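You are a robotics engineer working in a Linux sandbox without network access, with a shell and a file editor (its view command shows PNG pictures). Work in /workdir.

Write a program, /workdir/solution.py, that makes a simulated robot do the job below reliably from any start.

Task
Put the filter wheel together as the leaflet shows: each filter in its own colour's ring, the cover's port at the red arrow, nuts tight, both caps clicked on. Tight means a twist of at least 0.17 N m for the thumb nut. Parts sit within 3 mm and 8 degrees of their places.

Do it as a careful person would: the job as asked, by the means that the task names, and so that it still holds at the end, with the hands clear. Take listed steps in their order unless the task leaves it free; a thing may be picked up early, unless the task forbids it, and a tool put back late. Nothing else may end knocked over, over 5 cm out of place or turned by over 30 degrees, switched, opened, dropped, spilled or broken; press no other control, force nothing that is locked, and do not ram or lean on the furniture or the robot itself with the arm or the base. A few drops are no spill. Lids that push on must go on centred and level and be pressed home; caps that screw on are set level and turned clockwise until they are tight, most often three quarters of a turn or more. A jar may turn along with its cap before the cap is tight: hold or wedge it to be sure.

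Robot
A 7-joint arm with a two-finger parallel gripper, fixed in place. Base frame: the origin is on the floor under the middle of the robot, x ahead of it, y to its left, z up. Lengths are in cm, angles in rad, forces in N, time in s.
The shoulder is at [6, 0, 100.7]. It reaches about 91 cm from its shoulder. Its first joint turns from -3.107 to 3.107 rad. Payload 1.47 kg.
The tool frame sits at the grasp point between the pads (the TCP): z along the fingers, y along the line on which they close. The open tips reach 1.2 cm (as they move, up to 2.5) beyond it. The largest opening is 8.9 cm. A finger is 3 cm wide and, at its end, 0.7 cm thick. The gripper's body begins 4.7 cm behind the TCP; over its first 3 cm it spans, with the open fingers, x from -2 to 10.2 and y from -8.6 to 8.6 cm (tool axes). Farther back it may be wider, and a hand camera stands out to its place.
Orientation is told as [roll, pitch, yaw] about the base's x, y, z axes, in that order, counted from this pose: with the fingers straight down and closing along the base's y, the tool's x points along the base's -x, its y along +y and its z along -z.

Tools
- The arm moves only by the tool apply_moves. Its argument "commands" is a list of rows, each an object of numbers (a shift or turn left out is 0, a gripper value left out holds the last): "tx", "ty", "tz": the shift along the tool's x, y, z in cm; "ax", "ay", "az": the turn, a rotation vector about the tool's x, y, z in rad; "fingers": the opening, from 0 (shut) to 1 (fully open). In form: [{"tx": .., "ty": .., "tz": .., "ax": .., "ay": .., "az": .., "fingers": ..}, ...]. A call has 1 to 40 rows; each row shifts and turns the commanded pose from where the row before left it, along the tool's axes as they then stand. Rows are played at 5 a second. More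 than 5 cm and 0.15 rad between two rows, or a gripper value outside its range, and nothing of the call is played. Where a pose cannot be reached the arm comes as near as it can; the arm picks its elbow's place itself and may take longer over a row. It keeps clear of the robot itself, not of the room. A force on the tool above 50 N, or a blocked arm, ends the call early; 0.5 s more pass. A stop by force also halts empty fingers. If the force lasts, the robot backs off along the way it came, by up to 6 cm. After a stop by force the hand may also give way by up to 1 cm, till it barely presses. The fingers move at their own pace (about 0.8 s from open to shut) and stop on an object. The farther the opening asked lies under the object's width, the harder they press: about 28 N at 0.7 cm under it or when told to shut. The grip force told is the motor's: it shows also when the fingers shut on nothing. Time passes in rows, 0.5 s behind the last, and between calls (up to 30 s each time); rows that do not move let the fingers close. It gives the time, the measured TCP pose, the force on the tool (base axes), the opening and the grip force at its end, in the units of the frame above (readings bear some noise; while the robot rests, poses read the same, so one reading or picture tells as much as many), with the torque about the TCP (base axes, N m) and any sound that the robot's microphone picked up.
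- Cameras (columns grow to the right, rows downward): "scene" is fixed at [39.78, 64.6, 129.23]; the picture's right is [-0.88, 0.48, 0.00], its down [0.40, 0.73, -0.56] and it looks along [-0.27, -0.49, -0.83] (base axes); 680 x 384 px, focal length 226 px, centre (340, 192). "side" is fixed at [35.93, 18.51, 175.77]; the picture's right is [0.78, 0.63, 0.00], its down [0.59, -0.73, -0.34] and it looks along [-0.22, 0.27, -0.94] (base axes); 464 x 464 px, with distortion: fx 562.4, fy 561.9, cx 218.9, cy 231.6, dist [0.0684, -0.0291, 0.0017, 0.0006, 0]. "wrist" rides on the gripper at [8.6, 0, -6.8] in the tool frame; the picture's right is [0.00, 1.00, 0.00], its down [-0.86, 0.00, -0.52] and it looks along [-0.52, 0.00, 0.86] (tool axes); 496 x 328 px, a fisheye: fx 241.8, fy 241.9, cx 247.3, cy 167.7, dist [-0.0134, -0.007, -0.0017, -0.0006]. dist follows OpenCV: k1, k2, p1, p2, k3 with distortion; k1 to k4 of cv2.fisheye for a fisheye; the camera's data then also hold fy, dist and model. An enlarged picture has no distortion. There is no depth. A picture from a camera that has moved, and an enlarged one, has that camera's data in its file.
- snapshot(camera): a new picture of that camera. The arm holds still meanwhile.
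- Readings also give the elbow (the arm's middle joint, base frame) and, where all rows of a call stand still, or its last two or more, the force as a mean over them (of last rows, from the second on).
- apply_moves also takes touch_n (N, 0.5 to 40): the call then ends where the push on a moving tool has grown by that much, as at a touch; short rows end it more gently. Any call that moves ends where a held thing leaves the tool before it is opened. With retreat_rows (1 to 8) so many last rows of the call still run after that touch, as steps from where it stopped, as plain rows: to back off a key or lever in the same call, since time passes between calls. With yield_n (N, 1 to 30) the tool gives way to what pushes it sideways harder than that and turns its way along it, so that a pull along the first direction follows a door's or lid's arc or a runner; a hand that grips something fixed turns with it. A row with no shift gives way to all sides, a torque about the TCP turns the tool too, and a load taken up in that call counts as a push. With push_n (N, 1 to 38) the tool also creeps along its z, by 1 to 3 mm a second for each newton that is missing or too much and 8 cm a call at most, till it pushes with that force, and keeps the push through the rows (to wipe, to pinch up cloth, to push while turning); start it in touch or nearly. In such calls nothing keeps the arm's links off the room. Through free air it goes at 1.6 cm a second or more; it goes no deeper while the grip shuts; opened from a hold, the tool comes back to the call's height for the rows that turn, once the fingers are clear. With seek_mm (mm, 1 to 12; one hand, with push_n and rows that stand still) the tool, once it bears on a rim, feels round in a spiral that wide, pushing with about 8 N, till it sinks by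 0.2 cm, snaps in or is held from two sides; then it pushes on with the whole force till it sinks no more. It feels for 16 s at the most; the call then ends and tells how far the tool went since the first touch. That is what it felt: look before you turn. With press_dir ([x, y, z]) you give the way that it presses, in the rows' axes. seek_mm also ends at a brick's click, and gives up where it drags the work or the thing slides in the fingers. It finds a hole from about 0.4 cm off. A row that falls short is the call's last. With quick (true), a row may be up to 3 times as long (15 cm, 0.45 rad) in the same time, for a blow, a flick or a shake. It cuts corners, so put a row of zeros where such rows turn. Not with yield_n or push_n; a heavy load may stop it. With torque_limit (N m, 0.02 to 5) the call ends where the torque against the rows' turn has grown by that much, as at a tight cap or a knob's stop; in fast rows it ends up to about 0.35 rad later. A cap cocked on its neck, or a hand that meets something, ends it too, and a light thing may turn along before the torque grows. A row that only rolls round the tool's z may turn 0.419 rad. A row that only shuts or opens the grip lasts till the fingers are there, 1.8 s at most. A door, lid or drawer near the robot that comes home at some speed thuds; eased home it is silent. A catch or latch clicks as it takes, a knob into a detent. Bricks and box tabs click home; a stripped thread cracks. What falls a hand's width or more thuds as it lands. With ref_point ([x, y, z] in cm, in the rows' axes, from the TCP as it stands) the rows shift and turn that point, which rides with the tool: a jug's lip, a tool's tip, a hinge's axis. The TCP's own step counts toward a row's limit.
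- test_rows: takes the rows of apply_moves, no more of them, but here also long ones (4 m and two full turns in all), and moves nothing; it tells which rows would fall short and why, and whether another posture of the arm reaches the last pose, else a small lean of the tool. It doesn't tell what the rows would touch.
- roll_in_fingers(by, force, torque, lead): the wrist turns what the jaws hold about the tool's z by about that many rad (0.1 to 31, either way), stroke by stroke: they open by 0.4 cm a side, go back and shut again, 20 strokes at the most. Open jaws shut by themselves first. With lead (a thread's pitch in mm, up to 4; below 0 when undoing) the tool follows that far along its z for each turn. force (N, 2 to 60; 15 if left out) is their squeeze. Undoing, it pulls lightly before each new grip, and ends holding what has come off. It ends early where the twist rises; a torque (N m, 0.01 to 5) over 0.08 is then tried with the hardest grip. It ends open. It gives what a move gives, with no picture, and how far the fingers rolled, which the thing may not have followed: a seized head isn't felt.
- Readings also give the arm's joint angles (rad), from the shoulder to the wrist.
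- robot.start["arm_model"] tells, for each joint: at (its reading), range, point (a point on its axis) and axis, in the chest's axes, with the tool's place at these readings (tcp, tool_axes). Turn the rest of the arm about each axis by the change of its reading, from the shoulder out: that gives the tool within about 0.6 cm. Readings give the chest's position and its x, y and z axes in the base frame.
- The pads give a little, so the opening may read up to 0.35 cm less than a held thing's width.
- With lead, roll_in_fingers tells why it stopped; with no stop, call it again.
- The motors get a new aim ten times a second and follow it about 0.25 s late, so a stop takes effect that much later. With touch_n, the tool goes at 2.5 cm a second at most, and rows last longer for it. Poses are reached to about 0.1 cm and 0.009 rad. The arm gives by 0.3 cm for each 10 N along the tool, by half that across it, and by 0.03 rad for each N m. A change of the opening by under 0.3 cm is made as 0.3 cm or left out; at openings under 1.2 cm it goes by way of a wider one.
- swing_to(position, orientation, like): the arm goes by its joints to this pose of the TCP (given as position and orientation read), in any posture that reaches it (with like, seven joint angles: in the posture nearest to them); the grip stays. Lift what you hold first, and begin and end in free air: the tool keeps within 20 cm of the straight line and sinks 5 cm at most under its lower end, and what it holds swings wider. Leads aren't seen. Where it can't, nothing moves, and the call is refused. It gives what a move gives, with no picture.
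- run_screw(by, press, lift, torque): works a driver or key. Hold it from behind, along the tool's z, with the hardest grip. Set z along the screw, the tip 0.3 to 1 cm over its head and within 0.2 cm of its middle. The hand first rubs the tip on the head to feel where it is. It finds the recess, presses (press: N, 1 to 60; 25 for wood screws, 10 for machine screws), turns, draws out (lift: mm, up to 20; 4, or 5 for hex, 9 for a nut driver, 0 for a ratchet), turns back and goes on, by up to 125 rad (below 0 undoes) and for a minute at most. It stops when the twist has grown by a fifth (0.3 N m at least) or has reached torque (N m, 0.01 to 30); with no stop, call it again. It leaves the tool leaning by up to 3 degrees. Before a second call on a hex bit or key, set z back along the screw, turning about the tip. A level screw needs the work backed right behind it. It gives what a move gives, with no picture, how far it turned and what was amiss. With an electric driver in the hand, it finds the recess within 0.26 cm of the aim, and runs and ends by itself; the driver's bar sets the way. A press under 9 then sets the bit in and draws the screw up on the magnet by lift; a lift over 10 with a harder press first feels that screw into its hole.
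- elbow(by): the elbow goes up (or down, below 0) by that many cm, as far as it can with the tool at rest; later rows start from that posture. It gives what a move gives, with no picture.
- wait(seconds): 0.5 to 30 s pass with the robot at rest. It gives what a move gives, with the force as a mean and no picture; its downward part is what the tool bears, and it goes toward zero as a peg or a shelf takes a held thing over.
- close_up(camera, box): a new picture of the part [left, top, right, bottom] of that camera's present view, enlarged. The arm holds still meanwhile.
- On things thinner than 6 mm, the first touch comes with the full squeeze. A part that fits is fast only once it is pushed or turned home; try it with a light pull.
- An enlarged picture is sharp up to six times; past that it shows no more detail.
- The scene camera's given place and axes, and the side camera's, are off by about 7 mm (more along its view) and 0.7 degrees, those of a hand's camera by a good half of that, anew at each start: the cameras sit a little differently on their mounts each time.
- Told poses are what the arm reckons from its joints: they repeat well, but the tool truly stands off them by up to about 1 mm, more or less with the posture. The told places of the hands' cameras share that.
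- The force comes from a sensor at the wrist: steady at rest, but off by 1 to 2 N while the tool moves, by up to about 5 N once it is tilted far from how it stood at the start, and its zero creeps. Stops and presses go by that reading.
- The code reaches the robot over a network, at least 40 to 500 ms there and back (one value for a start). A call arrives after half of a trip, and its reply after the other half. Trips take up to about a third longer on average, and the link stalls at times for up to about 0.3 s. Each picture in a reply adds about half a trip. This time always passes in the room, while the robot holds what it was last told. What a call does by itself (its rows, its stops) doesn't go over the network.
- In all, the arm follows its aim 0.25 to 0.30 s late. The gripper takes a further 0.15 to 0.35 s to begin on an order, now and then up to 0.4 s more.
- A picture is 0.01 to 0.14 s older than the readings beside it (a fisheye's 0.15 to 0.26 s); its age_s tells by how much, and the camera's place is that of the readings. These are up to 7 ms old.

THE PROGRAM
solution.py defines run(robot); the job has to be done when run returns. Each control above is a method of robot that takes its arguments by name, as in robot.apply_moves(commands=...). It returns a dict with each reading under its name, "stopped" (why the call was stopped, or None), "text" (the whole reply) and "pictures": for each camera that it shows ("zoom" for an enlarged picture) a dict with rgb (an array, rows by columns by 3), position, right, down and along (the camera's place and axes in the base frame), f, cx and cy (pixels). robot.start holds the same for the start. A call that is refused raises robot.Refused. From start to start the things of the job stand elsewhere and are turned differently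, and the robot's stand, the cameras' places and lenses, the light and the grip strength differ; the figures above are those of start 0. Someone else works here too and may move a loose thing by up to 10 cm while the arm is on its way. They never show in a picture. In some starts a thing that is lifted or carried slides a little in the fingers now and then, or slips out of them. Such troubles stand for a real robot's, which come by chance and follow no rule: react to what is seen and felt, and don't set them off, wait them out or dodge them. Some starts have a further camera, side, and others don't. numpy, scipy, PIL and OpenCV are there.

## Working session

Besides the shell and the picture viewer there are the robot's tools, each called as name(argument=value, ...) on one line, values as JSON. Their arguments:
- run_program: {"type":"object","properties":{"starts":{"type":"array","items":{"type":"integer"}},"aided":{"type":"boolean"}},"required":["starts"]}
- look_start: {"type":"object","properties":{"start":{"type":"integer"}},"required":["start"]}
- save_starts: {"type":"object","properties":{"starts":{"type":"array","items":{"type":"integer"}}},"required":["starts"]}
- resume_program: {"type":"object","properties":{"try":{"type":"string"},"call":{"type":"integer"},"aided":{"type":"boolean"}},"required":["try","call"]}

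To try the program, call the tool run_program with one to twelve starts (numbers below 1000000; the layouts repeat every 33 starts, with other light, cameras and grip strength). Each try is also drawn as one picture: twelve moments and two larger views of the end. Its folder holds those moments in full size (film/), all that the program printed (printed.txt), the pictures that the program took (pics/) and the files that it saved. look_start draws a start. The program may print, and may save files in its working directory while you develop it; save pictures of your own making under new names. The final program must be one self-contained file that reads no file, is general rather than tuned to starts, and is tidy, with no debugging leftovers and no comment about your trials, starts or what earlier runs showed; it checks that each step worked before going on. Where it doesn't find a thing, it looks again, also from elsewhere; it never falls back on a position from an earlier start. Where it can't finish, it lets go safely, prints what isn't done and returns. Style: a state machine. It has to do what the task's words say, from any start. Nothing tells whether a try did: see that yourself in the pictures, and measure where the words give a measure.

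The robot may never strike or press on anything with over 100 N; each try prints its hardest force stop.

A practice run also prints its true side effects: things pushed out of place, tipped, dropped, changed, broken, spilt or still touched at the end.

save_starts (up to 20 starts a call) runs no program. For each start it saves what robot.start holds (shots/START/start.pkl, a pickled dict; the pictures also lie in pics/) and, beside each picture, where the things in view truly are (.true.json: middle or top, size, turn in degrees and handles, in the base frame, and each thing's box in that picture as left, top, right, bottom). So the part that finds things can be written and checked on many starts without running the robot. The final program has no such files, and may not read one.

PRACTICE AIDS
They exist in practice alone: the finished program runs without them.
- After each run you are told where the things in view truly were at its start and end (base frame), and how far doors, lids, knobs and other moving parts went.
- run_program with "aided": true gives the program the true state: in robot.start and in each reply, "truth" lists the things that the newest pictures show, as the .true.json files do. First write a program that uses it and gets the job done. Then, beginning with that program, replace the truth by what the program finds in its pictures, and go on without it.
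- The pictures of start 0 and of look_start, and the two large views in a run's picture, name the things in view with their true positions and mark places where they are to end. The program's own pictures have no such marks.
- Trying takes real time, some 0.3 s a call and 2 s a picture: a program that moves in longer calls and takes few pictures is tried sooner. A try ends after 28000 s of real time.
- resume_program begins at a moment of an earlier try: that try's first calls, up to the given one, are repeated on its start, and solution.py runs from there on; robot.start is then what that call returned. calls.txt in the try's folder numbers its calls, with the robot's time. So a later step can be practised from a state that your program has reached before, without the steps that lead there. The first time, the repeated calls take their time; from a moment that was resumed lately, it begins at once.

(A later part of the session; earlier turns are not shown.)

```bash
cd /workdir; ls; ls runs; wc -l src/*.py w/*.py
```

```text
__pycache__
main.py
pics
runs
shots
solution.py
src
start0
w
003_start0
004_start0
005_start0
006_start0
007_start0
008_start0
009_start21
009_start22
009_start24
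009_start26
009_start28
009_start9
  186 src/10_geometry.py
  134 src/20_parts.py
  203 src/30_vision.py
  180 src/40_arm.py
   22 w/c1.py
   10 w/c2.py
    9 w/c3.py
   42 w/c4.py
   36 w/c5.py
   50 w/dev.py
    7 w/g_all.py
    9 w/g_b2.py
   27 w/g_base.py
   20 w/g_disc.py
   93 w/geo.py
   23 w/harness.py
   15 w/mont.py
   10 w/sum.py
    9 w/t1.py
    6 w/viewlog.py
 1091 total
```

```bash
cd /workdir; cat src/10_geometry.py src/20_parts.py
```

```text
import itertools

import cv2
import numpy as np
from scipy.optimize import linear_sum_assignment
from scipy.spatial.transform import Rotation

UP = np.array([0.0, 0.0, 1.0])
FINGERS_DOWN = np.diag([-1.0, 1.0, -1.0])


# ------------------------------------------------------------------ geometry

def turn(vector):
    return Rotation.from_rotvec(vector).as_matrix()


def turn_of(matrix):
    return Rotation.from_matrix(matrix).as_rotvec()


def unit(v):
    return v / np.maximum(np.linalg.norm(v, axis=-1, keepdims=True), 1e-12)


def wrap(angle):
    return (angle + np.pi) % (2 * np.pi) - np.pi


def heading(angle):
    return np.stack([np.cos(angle), np.sin(angle), np.zeros_like(angle, float)], -1)


class Pose:
    """A place p and a turn R; `a @ b` chains poses and `a(points)` carries points out of a's frame."""

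    def __init__(self, p=(0, 0, 0), R=None):
        self.p = np.array(p, float)
        self.R = np.eye(3) if R is None else np.array(R, float)

    def __call__(self, points):
        return np.asarray(points, float) @ self.R.T + self.p

    def __matmul__(self, other):
        return Pose(self(other.p), self.R @ other.R)

    @property
    def inv(self):
        return Pose(-self.p @ self.R, self.R.T)

    @property
    def yaw(self):
        return np.arctan2(self.R[1, 0], self.R[0, 0])

    @property
    def tilt(self):
        return np.arccos(np.clip(self.R[2, 2], -1, 1))

    def shifted(self, by):
        return Pose(self.p + by, self.R)

    def raised(self, by):
        return self.shifted(by * UP)

    def at_height(self, z):
        return self.raised(z - self.p[2])


def upright(p, yaw=0.0):
    return Pose(p, turn(yaw * UP))


def hand_down(p, yaw):
    """The tool at p with its fingers straight down; the camera then stands out towards yaw + pi."""
    return Pose(p, turn(yaw * UP) @ FINGERS_DOWN)


def hand_yaw(tool):
    return np.arctan2(-tool.R[0, 1], tool.R[1, 1])


class Cylinder:
    """An upright solid in a part's frame."""

    def __init__(self, radius, low, high, x=0.0, y=0.0):
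        self.radius, self.low, self.high, self.xy = radius, low, high, np.array([x, y])

    def distance(self, points):
        side = np.linalg.norm(points[..., :2] - self.xy, axis=-1) - self.radius
        ends = np.maximum(self.low - points[..., 2], points[..., 2] - self.high)
        return np.where(np.minimum(side, ends) > 0, np.hypot(side, ends), np.maximum(side, ends))

    def hides(self, points, eye, margin):
        ray, start = eye - points, points[:, :2] - self.xy
        a, b = (np.array([[self.low - margin], [self.high + margin]]) - points[:, 2]) / (ray[:, 2] + 1e-9)
        first, last = np.clip(np.minimum(a, b), 0, 1), np.clip(np.maximum(a, b), 0, 1)
        nearest = np.clip(-(start * ray[:, :2]).sum(1) / ((ray[:, :2] ** 2).sum(1) + 1e-9), first, last)
        return (last > first) & (np.linalg.norm(start + nearest[:, None] * ray[:, :2], axis=1) < self.radius + margin)

    def outline(self):
        ring = self.radius * heading(np.linspace(0, 2 * np.pi, 24, endpoint=False))
        return np.concatenate([ring + [*self.xy, z] for z in (self.low, self.high)])


class Box:
    """A solid with its faces square to its frame's axes."""

    def __init__(self, corner, opposite):
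        self.low, self.high = np.minimum(corner, opposite), np.maximum(corner, opposite)

    def distance(self, points):
        out = np.maximum(self.low - points, points - self.high)
        return np.linalg.norm(np.maximum(out, 0), axis=-1) + np.minimum(out.max(-1), 0)

    def hides(self, points, eye, margin):
        ray = eye - points + 1e-9
        a, b = (self.low - margin - points) / ray, (self.high + margin - points) / ray
        return np.maximum(np.minimum(a, b).max(1), 0) < np.minimum(np.maximum(a, b).min(1), 1)

    def outline(self):
        steps = [np.linspace(a, b, n) for a, b, n in zip(self.low, self.high, (5, 5, 3))]
        return np.array(list(itertools.product(*steps)))


class Shape:
    """A part as the edges that a camera sees of it, and as solids that hide things or stand in the way."""

    def __init__(self, *solids):
        self.solids, self.walls = list(solids), []
        self.points, self.tangents, self.outward = (np.zeros((0, 3)) for _ in range(3))

    def _add(self, points, tangents, outward):
        self.points, self.tangents, self.outward = (
            np.concatenate(pair) for pair in ((self.points, points), (self.tangents, tangents), (self.outward, outward)))
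        return self

    def rim(self, radius, z, x=0.0, y=0.0, foot=False, count=None):
        """A level circle; a foot is the lower end of a wall, seen only on the camera's side."""
        count = count or int(np.clip(36 * radius, 16, 120))
        out = heading((np.arange(count) + 0.3) * 2 * np.pi / count)
        return self._add(radius * out + [x, y, z], np.cross(UP, out), out * foot)

    def line(self, a, b, count=20):
        a, b = np.array(a, float), np.array(b, float)
        points = a + np.linspace(0, 1, count + 2)[1:-1, None] * (b - a)
        return self._add(points, np.tile(unit(b - a), (count, 1)), np.zeros((count, 3)))

    def wall(self, radius, low, high, x=0.0, y=0.0, count=8):
        """The two outlines of an upright cylinder."""
        self.walls.append((radius, np.linspace(low, high, count + 2)[1:-1], np.array([x, y, 0.0])))
        return self

    def __add__(self, other):
        both = Shape(*self.solids, *other.solids)
        both.walls = self.walls + other.walls
        return both._add(self.points, self.tangents, self.outward)._add(other.points, other.tangents, other.outward)

    def edges(self, eye):
        """The points and tangents of the edges seen from `eye` (in the part's frame)."""
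        seen = ~self.outward.any(1) | ((unit(eye - self.points) * self.outward).sum(1) > 0.08)
        points, tangents = [self.points[seen]], [self.tangents[seen]]
        for radius, heights, foot in self.walls:
            to_eye = eye - foot
            away = np.hypot(*to_eye[:2])
            if away > radius + 0.2 * abs(to_eye[2]):
                for side in (-1, 1):
                    angle = np.arctan2(to_eye[1], to_eye[0]) + side * np.arccos(radius / away)
                    points.append(foot + radius * heading(angle) + heights[:, None] * UP)
                    tangents.append(np.tile(UP, (len(heights), 1)))
        points, tangents = np.concatenate(points), np.concatenate(tangents)
        seen = ~self.hides(points, eye, -0.03)
        return points[seen], tangents[seen]

    def hides(self, points, eye, margin):
        hidden = np.zeros(len(points), bool)
        for solid in self.solids:
            hidden |= solid.hides(points, eye, margin)
        return hidden

    def distance(self, points):
        return np.min([solid.distance(points) for solid in self.solids], axis=0)

    def outline(self):
        return np.concatenate([solid.outline() for solid in self.solids])


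class Tent:
    """The standing leaflet: two leaves that lean together over its x axis."""

    HALF_WIDTH, HALF_DEPTH, HEIGHT = 21.0, 9.65, 26.5

    def distance(self, points):
        slope = unit(np.array([self.HEIGHT, self.HALF_DEPTH]))
        leaf = (np.abs(points[..., 1]) - self.HALF_DEPTH) * slope[0] + points[..., 2] * slope[1]
        leaf, end = np.maximum(leaf, points[..., 2] - self.HEIGHT), np.abs(points[..., 0]) - self.HALF_WIDTH
        return np.where(np.minimum(leaf, end) > 0, np.hypot(leaf, end), np.maximum(leaf, end))

    def hides(self, points, eye, margin):
        return (self.distance(points + np.linspace(0, 1, 12)[:, None, None] * (eye - points)) < margin).any(0)


# --------------------------------------------------------------------- parts
# Every part's frame has its origin in the middle of the face that it rests on.

BASE_TOP, PLATE_TOP, SHAFT_TOP, POST_TOP, STUD_TOP = 4.0, 4.4, 7.3, 7.9, 9.3
POST_X, PIN_RADIUS, RING_RADIUS = 8.5, 2.1, 4.5
DISC_TOP, HUB_TOP, POCKET_FLOOR = 0.8, 2.0, 0.2
COVER_TOP, PORT_TOP = 4.4, 6.2
PORT = np.array([0.0, -RING_RADIUS, 0.0])
RING_ANGLES = (np.arange(6) + 0.5) * np.pi / 3  # counted from the disc's pin hole


def stud_shape(x):
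    return (Shape(Cylinder(0.3, POST_TOP, STUD_TOP - 0.1, x)).rim(0.2, STUD_TOP, x)
            .wall(0.3, STUD_TOP - 0.85, STUD_TOP - 0.1, x))


def shaft_shape():
    return (Shape(Cylinder(0.5, PLATE_TOP, SHAFT_TOP - 0.15)).rim(0.36, SHAFT_TOP, count=24)
            .rim(0.5, SHAFT_TOP - 0.14, count=24).wall(0.5, SHAFT_TOP - 0.85, SHAFT_TOP - 0.15))


def pin_shape():
    return (Shape(Cylinder(0.2, PLATE_TOP, PLATE_TOP + 0.7, PIN_RADIUS)).rim(0.11, PLATE_TOP + 0.8, PIN_RADIUS)
            .rim(0.2, PLATE_TOP, PIN_RADIUS, foot=True).wall(0.2, PLATE_TOP, PLATE_TOP + 0.7, PIN_RADIUS))


def base_shape():
    shape = Shape(Box((-10, -8, 0), (10, 8, BASE_TOP - 0.25)))
    corners = [(10, 8), (-10, 8), (-10, -8), (10, -8)]
    for a, b in zip(corners, corners[1:] + corners[:1]):
        shape.line((*a, BASE_TOP - 0.2), (*b, BASE_TOP - 0.2), 30)
    shape.rim(2.48, PLATE_TOP, count=60).rim(1.5, BASE_TOP, *PORT[:2])
    for x in (-POST_X, POST_X):
        post = Shape(Cylinder(0.7, BASE_TOP, POST_TOP, x)).rim(0.7, POST_TOP, x).wall(0.7, BASE_TOP, POST_TOP, x)
        shape = shape + post + stud_shape(x)
    return shape + shaft_shape().wall(0.5, PLATE_TOP, SHAFT_TOP - 0.9)


def disc_shape():
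    shape = Shape(Cylinder(6.6, 0, DISC_TOP), Cylinder(1.2, DISC_TOP, HUB_TOP))
    for x, y, _ in RING_RADIUS * heading(RING_ANGLES):
        shape.rim(1.96, DISC_TOP, x, y, count=40).rim(1.495, DISC_TOP, x, y, count=32)
    shape.rim(0.487, DISC_TOP, PIN_RADIUS).rim(0.28, DISC_TOP, PIN_RADIUS)
    return shape.rim(1.2, HUB_TOP + 0.02).rim(0.535, HUB_TOP + 0.02).rim(6.6, DISC_TOP, count=60)


def cover_shape():
    shape = Shape(Cylinder(7.25, 0, COVER_TOP), Cylinder(1.8, COVER_TOP, PORT_TOP, *PORT[:2]),
                  Box((-9.7, -1.2, COVER_TOP - 0.4), (9.7, 1.2, COVER_TOP)))
    shape.rim(7.25, COVER_TOP).rim(1.8, PORT_TOP - 0.02, *PORT[:2]).rim(1.25, PORT_TOP - 0.02, *PORT[:2], count=24)
    for side in (-1, 1):
        shape.rim(0.385, COVER_TOP, side * POST_X, count=24)
        ear = [(side * x, y, COVER_TOP) for x, y in ((7.3, -1.2), (9.7, -1.2), (9.7, 1.2), (7.3, 1.2))]
        for a, b in zip(ear, ear[1:]):
            shape.line(a, b, 8)
    return shape


def round_shape(radius, height, top, foot, bore=None):
    shape = Shape(Cylinder(radius, 0, top)).rim(radius, top, count=48).rim(radius, foot, foot=True, count=48)
    return (shape.rim(bore, height, count=32) if bore else shape).wall(radius, foot, top)


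def leaflet_shape():
    shape, (x, y, z) = Shape(Tent()), (Tent.HALF_WIDTH, Tent.HALF_DEPTH, Tent.HEIGHT)
    return shape.line((-x, -y, 0), (x, -y, 0), 40).line((-x, -y, 0), (-x, 0, z)).line((x, -y, 0), (x, 0, z))


def tip_depth(opening):
    """How far the fingertips reach beyond the TCP; the fingers ride on a 5.5 cm parallelogram."""
    return np.sqrt(5.5 ** 2 - (opening / 2 - 0.894) ** 2) - 3.004


def hand_shape(opening):
    """The fingers, the gripper's body and the camera, in the tool's frame."""
    half, tip = opening / 2, tip_depth(opening)
    shape = Shape()
    for side in (-1, 1):
        shape.solids += [Box((-1.5, side * half, tip - 1.7), (1.5, side * (half + 0.7), tip)),
                         Box((-1.5, side * half, tip - 3.8), (1.5, side * (half + 1.3), tip - 1.6)),
                         Box((-1.9, side * half, -8), (1.9, side * (half + 3.2), tip - 3.7))]
        pad = [(x, side * half, tip - z) for x, z in ((1.1, 0.244), (-1.1, 0.244), (-1.4, 0.5), (-1.4, 3.0))]
        shape.line(pad[0], pad[1], 16).line(pad[2], pad[3], 16)
        shape.line((1.405, side * (half + 0.25), tip - 0.1), (1.405, side * (half + 0.6), tip - 0.1), 8)
        shoulder = [(1.156, side * (half + y), tip - z) for y, z in ((0.85, 1.544), (1.15, 1.544), (1.244, 1.7), (1.244, 2.7))]
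        shape.line(shoulder[0], shoulder[1], 8).line(shoulder[2], shoulder[3], 10)
    return shape


def hand_outline(opening):
    reach = max(6.0, opening / 2 + 4.2)
    body = [Box((-2, -reach, -10), (2, reach, -4.7)), Box((-4, -6, -19), (4, 6, -7.7)),
            Box((4, -2.5, -11), (11, 2.5, -4.7)), Cylinder(5.0, -30, -19)]
    return Shape(*hand_shape(opening).solids, *body).outline()


class Kind:
    """A sort of part: its shape, and the upright cylinder (middle, width) that the fingers take, down to `tips`."""

    def __init__(self, name, shape, width, tips, grip=(0, 0, 0), round_=True):
        self.name, self.shape, self.width, self.round = name, shape, width, round_
        self.grip = np.array(grip) + tips * UP
        self.radius = np.linalg.norm(shape.outline()[:, :2], axis=1).max()
        self.middle = shape.outline()[:, 2].max() / 2 * UP


BASE = Kind("base", base_shape(), 0, 0, round_=False)
DISC = Kind("filter disc", disc_shape(), 2.4, DISC_TOP + 0.15, round_=False)
COVER = Kind("cover", cover_shape(), 3.6, COVER_TOP + 0.2, PORT, round_=False)
FILTER = Kind("filter", round_shape(1.4, 1.4, 1.4, 0.06, 1.15), 2.8, 0.7)
SHAFT_CAP = Kind("shaft cap", round_shape(1.0, 1.2, 1.15, 0.06), 2.0, 0.2)
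NUT = Kind("thumb nut", round_shape(1.175, 1.4, 1.4, 0.4, 0.33), 2.4, 0.3)
DUST_CAP = Kind("dust cap", round_shape(2.11, 1.2, 1.16, 0.07), 4.2, 0.2)
LEAFLET = leaflet_shape()
KIT = {BASE: 1, DISC: 1, COVER: 1, FILTER: 6, SHAFT_CAP: 1, NUT: 2, DUST_CAP: 1}
SMALL = [kind for kind in KIT if kind.round]
SHARED_ERROR = 0.25
```

```bash
cd /workdir; cat src/30_vision.py src/40_arm.py; cat w/harness.py w/build.sh; cat solution.py
```

```text
# -------------------------------------------------------------------- vision

def camera_pose(picture):
    u, _, vt = np.linalg.svd(np.array([picture["right"], picture["down"], picture["along"]], float).T)
    return Pose(picture["position"], u @ vt)


def to_pixels(lens, rays):
    """Directions in a camera's frame as pixels, for a pinhole or a fisheye."""
    off_axis = np.maximum(np.hypot(rays[..., 0], rays[..., 1]), 1e-9)
    if lens.get("model") == "fisheye":
        angle = np.arctan2(off_axis, rays[..., 2])
        spread = angle * np.polyval([*lens["dist"][::-1], 1], np.minimum(angle, 1.5) ** 2) / off_axis
    else:
        spread = 1 / np.maximum(rays[..., 2], 1e-3)
    return rays[..., :2] * spread[..., None] * [lens["f"], lens.get("fy", lens["f"])] + [lens["cx"], lens["cy"]]


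def to_rays(lens, pixels):
    flat = (pixels - [lens["cx"], lens["cy"]]) / [lens["f"], lens.get("fy", lens["f"])]
    if lens.get("model") != "fisheye":
        return unit(np.c_[flat, np.ones(len(flat))])
    angle = bent = np.linalg.norm(flat, axis=1)
    for _ in range(4):
        angle = bent / np.polyval([*lens["dist"][::-1], 1], angle ** 2)
    return np.c_[unit(flat) * np.sin(angle)[:, None], np.cos(angle)]


class View:
    """A picture of the hand's camera, the tool's pose at that moment, and what is known to block the sight."""

    def __init__(self, picture, tool, mount, blockers=()):
        self.lens, self.tool, self.mount, self.blockers = picture, tool, mount, list(blockers)
        self.image = cv2.GaussianBlur(picture["rgb"].astype(np.float32), (0, 0), 1.0)
        self.size = np.array(self.image.shape[1::-1])

    @property
    def camera(self):
        return self.tool @ self.mount

    def pixels(self, points):
        return to_pixels(self.lens, self.camera.inv(points))

    def sees(self, points, blockers=()):
        pixels = self.pixels(points)
        seen = ((pixels > 3) & (pixels < self.size - 4)).all(1) & (unit(self.camera.inv(points))[:, 2] > 0.55)
        for shape, pose in (*self.blockers, *blockers):
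            seen &= ~shape.hides(pose.inv(points), pose.inv(self.camera.p), 0.05)
        return seen

    def sample(self, pixels):
        grid = np.atleast_3d(pixels).astype(np.float32) if pixels.ndim == 3 else pixels[None].astype(np.float32)
        colours = cv2.remap(self.image, grid[..., 0], grid[..., 1], cv2.INTER_CUBIC, borderMode=cv2.BORDER_REPLICATE)
        return colours if pixels.ndim == 3 else colours[0]

    def colours(self, points):
        """The colours of those points that are in sight."""
        points = points[self.sees(points)]
        return self.sample(self.pixels(points)) if len(points) else np.zeros((0, 3))

    def match(self, shape, pose, reach):
        """Seeks the shape's edges within `reach` cm of where `pose` puts them.

        Gives the points that were matched (part's frame), for each the normal of the plane through the camera
        and the edge found (camera's frame), their weights, and how many points were in sight.
        """
        own, tangents = shape.edges(pose.inv(self.camera.p))
        seen = self.sees(pose(own))
        own, tangents = own[seen], tangents[seen]
        if len(own) < 3:
            return np.zeros((0, 3)), np.zeros((0, 3)), np.zeros(0), 0
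        pixels = self.pixels(pose(own))
        along = unit(self.pixels(pose(own + 0.01 * tangents)) - pixels)
        across = along[:, ::-1] * [-1, 1]
        grain = np.median(np.linalg.norm(pose(own) - self.camera.p, axis=1)) / self.lens["f"]
        span = int(np.clip(reach / grain, 3, 40))
        steps = np.arange(-span - 1.5, span + 1.6, 0.5)
        lines = pixels[:, None] + steps[:, None] * across[:, None]
        profile = sum(self.sample(lines + side * along[:, None]) for side in (-2, 0, 2)) / 3
        slope = np.linalg.norm(profile[:, 4:] - profile[:, :-4], axis=2) / 2
        before, here, after, steps = slope[:, :-2], slope[:, 1:-1], slope[:, 2:], steps[3:-3]
        merit = np.sqrt(here) * np.exp(-0.5 * (steps / (0.8 * span)) ** 2) * ((here >= before) & (here > after))
        best = np.arange(len(own)), merit.argmax(1)
        shift = 0.25 * (before[best] - after[best]) / np.minimum(before[best] - 2 * here[best] + after[best], -1e-6)
        found = pixels + (steps[best[1]] + np.clip(shift, -0.5, 0.5))[:, None] * across
        normals = unit(np.cross(to_rays(self.lens, found), to_rays(self.lens, found + along)))
        good = (merit[best] > 0) & (here[best] > 1.2)
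        weights = here[best] ** 2 / (here[best] ** 2 + 6) / np.hypot(0.008, 0.3 * grain) ** 2
        return own[good], normals[good], weights[good], len(own)

    def misses(self, own, normals, pose):
        """How far each matched point lies off its edge (cm), and the direction in which that is measured."""
        normals = normals @ self.camera.R.T
        return ((pose(own) - self.camera.p) * normals).sum(1), normals

    def plan(self, centre, span, grain):
        """Edge directions (as doubled angles) on the level plane through `centre`, as a map `span` cm each way."""
        steps = np.arange(-round(span / grain), round(span / grain) + 1) * grain
        points = centre + np.stack([*np.meshgrid(steps, steps), np.zeros((len(steps),) * 2)], -1)
        shrink = grain * self.lens["f"] / np.linalg.norm(centre - self.camera.p)
        image = cv2.GaussianBlur(self.image, (0, 0), 0.5 * shrink) if shrink > 2 else self.image
        pixels = self.pixels(points).astype(np.float32)
        flat = cv2.remap(image, pixels[..., 0], pixels[..., 1], cv2.INTER_LINEAR, borderMode=cv2.BORDER_REPLICATE)
        dx, dy = (cv2.Sobel(flat, cv2.CV_32F, *order, scale=1 / 8) for order in ((1, 0), (0, 1)))
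        xx, yy, xy = (dx * dx).sum(2), (dy * dy).sum(2), (dx * dy).sum(2)
        gain = self.sees(points.reshape(-1, 3)).reshape(xx.shape) / (xx + yy + (0.04 * flat.mean(2) + 1) ** 2)
        return [(part * gain).astype(np.float32) for part in (yy - xx, -2 * xy)]


class Fit:
    """A fitted pose, the share of the shape's edges that the pictures bear out, and how many were in sight."""

    def __init__(self, pose, support, count):
        self.pose, self.support, self.count = pose, support, count


def fit(views, shape, pose, slack, reaches=(0.3, 0.2, 0.12, 0.07, 0.05), prior=None, frame=np.eye(3)):
    """Moves a shape onto the edges in the views.

    `slack` tells how far it may stray from `prior` (or the first pose): three shifts and three turns in `frame`.
    """
    prior = prior or pose
    axes = np.kron(np.eye(2), frame)
    stiffness = axes @ np.diag(1 / np.square(np.maximum(slack, 1e-5))) @ axes.T
    for reach in reaches:
        matches = [(view, *view.match(shape, pose, reach)) for view in views]
        for _ in range(4):
            normal = stiffness.copy()
            push = stiffness @ np.r_[prior.p - pose.p, turn_of(prior.R @ pose.R.T)]
            for view, own, normals, weights, _ in matches:
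                miss, direction = view.misses(own, normals, pose)
                weights = SHARED_ERROR * weights / (1 + miss ** 2 / ((0.25 * reach) ** 2 + 1 / weights))
                slopes = np.c_[direction, np.cross(own @ pose.R.T, direction)]
                normal += (slopes.T * weights) @ slopes
                push -= slopes.T @ (weights * miss)
            step = np.linalg.solve(normal, push)
            pose = Pose(pose.p + step[:3], turn(step[3:]) @ pose.R)
    borne_out = count = 0
    for view in views:
        own, normals, _, seen = view.match(shape, pose, 0.15)
        grain = np.linalg.norm(pose.p - view.camera.p) / view.lens["f"]
        borne_out += np.sum(np.abs(view.misses(own, normals, pose)[0]) < max(0.035, 0.9 * grain))
        count += seen
    return Fit(pose, borne_out / max(count, 20), count)


def locate(views, shape, centre, span, yaws=(0.0,), grain=0.25, most=1):
    """Searches `span` cm around `centre` for an upright shape; gives up to `most` (score, pose), best first."""
    points, tangents = shape.points[~shape.outward.any(1)], shape.tangents[~shape.outward.any(1)]
    half = int(np.abs(points[:, :2]).max() * 1.42 / grain) + 2
    levels = np.round(points[:, 2], 1)
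    found = []
    for view in views:
        plans = {z: view.plan(centre + z * UP, span + half * grain, grain) for z in np.unique(levels)}
        scores = []
        for yaw in yaws:
            cells = np.round(upright((0, 0, 0), yaw)(points)[:, :2] / grain).astype(int) + half
            angles = 2 * (np.arctan2(tangents[:, 1], tangents[:, 0]) + yaw)
            score = 0
            for z, plan in plans.items():
                for channel, values in zip(plan, (np.cos(angles), np.sin(angles))):
                    stencil = np.zeros((2 * half + 1,) * 2, np.float32)
                    np.add.at(stencil, (cells[levels == z, 1], cells[levels == z, 0]), values[levels == z] / len(points))
                    score = score + cv2.matchTemplate(channel, stencil, cv2.TM_CCORR)
            scores.append(score)
        best, turns = np.max(scores, 0), np.argmax(scores, 0)
        for _ in range(most):
            row, column = np.unravel_index(best.argmax(), best.shape)
            offset = (np.array([column, row, 0]) - [best.shape[1] // 2, best.shape[0] // 2, 0]) * grain
            found.append((float(best[row, column]), upright(centre + offset, yaws[turns[row, column]])))
            cv2.circle(best, (int(column), int(row)), int(1.5 / grain), -1.0, -1)
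    return sorted(found, key=lambda pair: -pair[0])


def calibrate(views, shape, pose, mount):
    """Corrects the camera's mount (in place) from several views of one resting part; gives the part's fit."""
    told = Pose(mount.p, mount.R)
    poses = [fit([view], shape, pose, (2, 2, 2, 0.03, 0.03, 0.1), (0.6, 0.4, 0.3, 0.2, 0.1)).pose for view in views]
    slack = np.r_[50, 50, 50, 0.004, 0.004, 5, [0.6] * 3, [0.012] * 3]
    arm_error = np.diag(1 / np.square([0.02] * 3 + [0.0004] * 3))
    for reach in (0.1, 0.07, 0.05):
        matches = [view.match(shape, start, reach) for view, start in zip(views, poses)]
        for _ in range(4):
            normal = np.diag(1 / slack ** 2)
            push = normal @ np.r_[0, 0, 0, np.cross(pose.R[:, 2], UP), told.p - mount.p, turn_of(told.R @ mount.R.T)]
            for view, start, (own, normals, weights, _) in zip(views, poses, matches):
                weights = weights / (1 + view.misses(own, normals, start)[0] ** 2 * weights) * SHARED_ERROR
                miss, direction = view.misses(own, normals, pose)
                camera = np.c_[direction @ view.tool.R, np.cross(pose(own) - view.camera.p, direction) @ view.tool.R]
                slopes = np.c_[direction, np.cross(own @ pose.R.T, direction), -camera]
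                weighted = camera.T * weights
                shared = np.diag(weights) - weighted.T @ np.linalg.solve(weighted @ camera + arm_error, weighted)
                normal += slopes.T @ shared @ slopes
                push -= slopes.T @ shared @ miss
            step = np.linalg.solve(normal, push)
            pose = Pose(pose.p + step[:3], turn(step[3:6]) @ pose.R)
            before = [view.camera for view in views]
            mount.p, mount.R = mount.p + step[6:9], turn(step[9:]) @ mount.R
            poses = [view.camera @ old.inv @ start for view, old, start in zip(views, before, poses)]
        poses = [fit([view], shape, start, (1, 1, 1, 0.05, 0.05, 0.05), (reach,)).pose for view, start in zip(views, poses)]
    return fit(views, shape, pose, (1, 1, 1, 0.004, 0.004, 0.1), (0.07,))


# ----------------------------------------------------------------------- arm

class Trouble(Exception):
    """A step did not work out."""


class Arm:
    """Moves the tool between poses in the base frame, and keeps the arm's last reading."""

    FULL_OPENING = 8.9
    ROLL_LIMIT = 2.75  # of the last joint, with room to spare

    def __init__(self, robot):
        self.robot, self.reading, self.model = robot, robot.start, robot.start["arm_model"]
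        self.chest = Pose(robot.start["chest position"], np.array(robot.start["chest axes"]).T)
        self.shoulder = self.chest(self.model["point"][1])
        self.aim = self.tool
        self.asked_opening = self.opening

    @property
    def tool(self):
        return Pose(self.reading["position"],
                    Rotation.from_euler("xyz", self.reading["orientation"]).as_matrix() @ FINGERS_DOWN)

    @property
    def opening(self):
        return self.reading["grip_width"]

    @property
    def joints(self):
        return np.array(self.reading["joint angles"])

    @property
    def force(self):
        return np.array(self.reading.get("mean force", self.reading["wrist_force"]))

    def bearing(self, point):
        return np.arctan2(point[1] - self.shoulder[1], point[0] - self.shoulder[0])

    def forward(self, joints):
        """The tool's pose, and the elbow's swivel: how far it hangs to the right of the line to the wrist."""
        link, points = self.chest, []
        for point, axis, angle in zip(self.model["point"], self.model["axis"], joints - self.model["at"]):
            points.append(link(point))
            spin = turn(angle * unit(np.array(axis)))
            link = link @ Pose(point - spin @ point, spin)
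        right = unit(np.cross(points[5] - points[1], UP))
        above = np.cross(right, unit(points[5] - points[1]))
        elbow = points[3] - points[1]
        return link @ Pose(self.model["tcp"], np.array(self.model["tool_axes"]).T), np.arctan2(elbow @ right, elbow @ above)

    @property
    def swivel(self):
        return self.forward(self.joints)[1]

    def posture(self, pose, swivel):
        """Joint angles for a pose with the elbow at that swivel; the last one may lie beyond its range."""
        def error(joints):
            tool, now = self.forward(joints)
            return np.r_[(pose.p - tool.p) / 30, turn_of(pose.R @ tool.R.T), swivel - now]

        bearing = self.bearing(pose.p)
        joints = np.array([bearing - 0.5, 0.3, 0.6, 2.0, -0.2, 1.1, wrap(bearing - hand_yaw(pose) - np.pi)])
        for _ in range(25):
            miss = error(joints)
            if np.abs(miss).max() < 2e-3:
                break
            slopes = np.array([(miss - error(joints + 1e-4 * axis)) / 1e-4 for axis in np.eye(7)]).T
            joints = joints + np.clip(np.linalg.solve(slopes.T @ slopes + 1e-3 * np.eye(7), slopes.T @ miss), -0.3, 0.3)
        return joints

    def roll_free_yaw(self, point, swivel):
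        """The hand's yaw at which the last joint stands in the middle of its range, with the tool at `point`."""
        yaw = self.bearing(point) - np.pi
        return yaw + self.posture(hand_down(point, yaw), swivel)[6]

    def between(self, start, end, step, spin):
        """Poses from start to end; the hand turns about the upright the way that its last joint allows."""
        a, b = hand_yaw(start), hand_yaw(end)
        twist = wrap(b - a)
        if abs(twist) > 0.1:
            middles = [self.roll_free_yaw(pose.p, self.swivel) for pose in (start, end)]
            twist = wrap(middles[1] - middles[0]) + wrap(b - middles[1]) - wrap(a - middles[0])
        lean = turn_of(turn(-twist * UP) @ end.R @ start.R.T)
        count = int(max(1, np.ceil(np.linalg.norm(end.p - start.p) / step), np.ceil((abs(twist) + np.linalg.norm(lean)) / spin)))
        return [Pose(start.p + t * (end.p - start.p), turn(t * twist * UP) @ turn(t * lean) @ start.R)
                for t in np.arange(1, count + 1) / count]

    def path(self, targets, step=4.0, spin=0.14):
        poses = [self.aim]
        for target in targets:
            poses += self.between(poses[-1], target, step, spin)
        return poses

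    @staticmethod
    def rows(poses):
        steps = [a.inv @ b for a, b in zip(poses, poses[1:])]
        return [dict(zip(("tx", "ty", "tz", "ax", "ay", "az"), map(float, [*s.p, *turn_of(s.R)]))) for s in steps]

    def can_reach(self, *targets):
        poses = self.path(targets, step=15.0, spin=0.8)
        return "would fall short" not in self.robot.test_rows(commands=self.rows(poses[:41]))

    def note(self, reading, aim=None):
        """Keeps a reading; tells whether the call ran to its end at `aim`."""
        self.reading = reading
        complete = aim is not None and not reading["stopped"] and "out of reach" not in reading["text"]
        self.aim = aim if complete else self.tool
        return complete

    def move(self, *targets, opening=None, step=4.0, still=0, **options):
        """Goes through the targets; False if a touch, a force or the arm's reach ended that early."""
        poses = self.path(targets, step)
        poses += [poses[-1]] * still
        for first in range(0, len(poses) - 1, 40):
            rows = self.rows(poses[first:first + 41])
            if opening is not None:
                self.asked_opening = opening
                rows[0]["fingers"] = float(opening / self.FULL_OPENING)
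            if not self.note(self.robot.apply_moves(commands=rows, **options), poses[first + len(rows)]):
                return False
        return True

    def go(self, *targets, **options):
        """A move through free air that ends at rest."""
        for _ in range(3):
            if not self.move(*targets, still=3, **options):
                raise Trouble("the arm did not get there: " + str(self.reading["stopped"] or "out of reach"))
            off = self.aim.inv @ self.tool
            lost = np.linalg.norm(off.p) > 0.16 or np.linalg.norm(turn_of(off.R)) > 0.012
            share = 1.0 if lost else 0.25
            self.aim = self.aim @ Pose(share * off.p, turn(share * turn_of(off.R)))
            if not lost:
                break
            targets = targets[-1:]

    def set_fingers(self, opening):
        self.asked_opening = opening
        self.note(self.robot.apply_moves(commands=[{"fingers": float(opening / self.FULL_OPENING)}, {"tz": 0.0}]), self.aim)

    def swing(self, pose, swivel):
        """Goes by the joints into the posture with that swivel; False if there is no way."""
        orientation = Rotation.from_matrix(pose.R @ FINGERS_DOWN).as_euler("xyz")
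        like = np.clip(self.posture(pose, swivel), *np.array(self.model["range"]).T)
        try:
            return self.note(self.robot.swing_to(position=pose.p.tolist(), orientation=orientation.tolist(), like=like.tolist()), pose)
        except self.robot.Refused:
            return False


class Camera:
    """Takes views with the hand's camera."""

    def __init__(self, arm):
        self.arm, self.lens = arm, arm.robot.start["pictures"]["wrist"]
        self.told = arm.tool.inv @ camera_pose(self.lens)
        self.mount = Pose(self.told.p, self.told.R)

    def _view(self, picture, blockers):
        tool = Pose(self.arm.tool.p, camera_pose(picture).R @ self.told.R.T)
        return View(picture, tool, self.mount, [(hand_shape(self.arm.opening), tool), *blockers])

    def wide(self, blockers=()):
        return self._view(self.arm.robot.snapshot(camera="wrist")["pictures"]["wrist"], blockers)

    def close(self, points, blockers=()):
        """An enlarged view that holds those points, as far as they lie in the camera's sight."""
        size = np.array(self.lens["rgb"].shape[1::-1])
        rays = (self.arm.tool @ self.mount).inv(points)
        pixels = np.clip(to_pixels(self.lens, rays), size / 2 - [190, size[1] / 2], size / 2 + [190, size[1] / 2])
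        middle, half = (pixels.max(0) + pixels.min(0)) / 2, np.maximum(np.ptp(pixels, axis=0) / 2 + 4, 35)
        box = np.r_[np.maximum(middle - half, 0), np.minimum(middle + half, size)]
        return self._view(self.arm.robot.close_up(camera="wrist", box=[int(v) for v in box])["pictures"]["zoom"], blockers)

    def over(self, point, height, yaw):
        """The tool's pose at which the camera looks straight down on `point`."""
        axes = turn(yaw * UP) @ np.array([[0.0, 1, 0], [1, 0, 0], [0, 0, -1]])
        return Pose(point + height * UP, axes) @ self.mount.inv


"""dev wrapper: logs every call and picture"""
import pickle,time,numpy as np
np.set_printoptions(precision=3,suppress=True,linewidth=170)
STD=('time_s','position','orientation','wrist_force','torque','grip_width','grasp_force','joint angles','elbow','chest position','chest axes','mean force','stops so far')
class Logged:
    def __init__(s,robot,verbose=True):
        s._r=robot; s.start=robot.start; s.Refused=robot.Refused; s.log=[('start',{},robot.start)]; s.n=0; s.verbose=verbose; s.f=open('trace.txt','w')
    def __getattr__(s,name):
        def call(**kw):
            t=time.time()
            try: r=getattr(s._r,name)(**kw)
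            except s.Refused as e:
                s.say(f'  #{s.n} {name} REFUSED {e}'); s.log.append((name,kw,str(e))); raise
            s.n+=1; s.log.append((name,kw,r))
            o={k:v for k,v in kw.items() if k not in('commands','like')}
            if 'position' in r:
                ex=[l for l in r['text'].split('\n') if l.split(':')[0] not in STD and not l.startswith('joints allow')]
                s.say(f"  #{s.n} {name}[{len(kw.get('commands',[]))}] {o if name!='swing_to' else ''} t={r['time_s']} p={r['position']} o={r['orientation']} F={r.get('mean force',r['wrist_force'])} T={r['torque']} w={r['grip_width']}/{r['grasp_force']} j={r['joint angles']} {ex or ''} ({time.time()-t:.1f}s)")
            else: s.say(f"  #{s.n} {name} {o} {r['text'][:140] if name=='test_rows' else ''} ({time.time()-t:.1f}s)")
            return r
        return call
    def say(s,*a): print(*a,file=s.f,flush=True)
    def save(s): pickle.dump(s.log,open('log.pkl','wb'))
#!/bin/sh
cd /workdir; cat src/*.py > main.py
import sys; sys.path[:0]=['/workdir','/workdir/w']
from main import *
from harness import *
def run(robot):
    R=Logged(robot); arm=Arm(R); cam=Camera(arm)
    truth={t['name']:t for t in robot.start['truth']}
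    b0=arm.bearing(arm.tool.p); print('swivel',arm.swivel,b0,arm.forward(arm.joints)[0].p,arm.tool.p)
    arm.go(arm.tool.at_height(108),opening=4.4)
    for b in (100,70,40,10):
        b=np.radians(b); pose=cam.over(np.r_[arm.shoulder[:2],74]+52*heading(b),44,b-np.pi/2)
        try: arm.go(pose)
        except Trouble as e: print(e)
        print('survey',b,arm.swivel,arm.joints); cam.wide()
        if b>1.5: cam.close(arm.tool([[1.5,4,2.5],[1.5,-4,2.5],[-1.5,0,-1]]))
    d=np.array(truth['filter disc']['centre'])
    for sw in (0.3,0.6,0.9,1.2):
        stage=hand_down(np.r_[arm.shoulder[:2],106]+46*heading(1.3),1.3-np.pi)
        arm.go(stage); ok=arm.swing(stage,sw); print('swing',sw,ok,arm.swivel,arm.joints)
        y0=arm.roll_free_yaw(d,sw)
        try: arm.go(hand_down(d+[0,0,12],y0))
        except Trouble as e: print(e)
        print(' at disc',arm.swivel,arm.joints,[int(arm.can_reach(hand_down(d+[0,0,12],y0+a),hand_down(d+[0,0,2.4],y0+a))) for a in (-2.6,-2,-1.4,-.7,0,.7,1.4,2,2.6)],[int(arm.can_reach(hand_down(d+[-k,0,12],y0),hand_down(d+[-k,0,2.4],y0))) for k in (3,6,9)])
        arm.move(arm.tool.raised(8))
    R.save()
```

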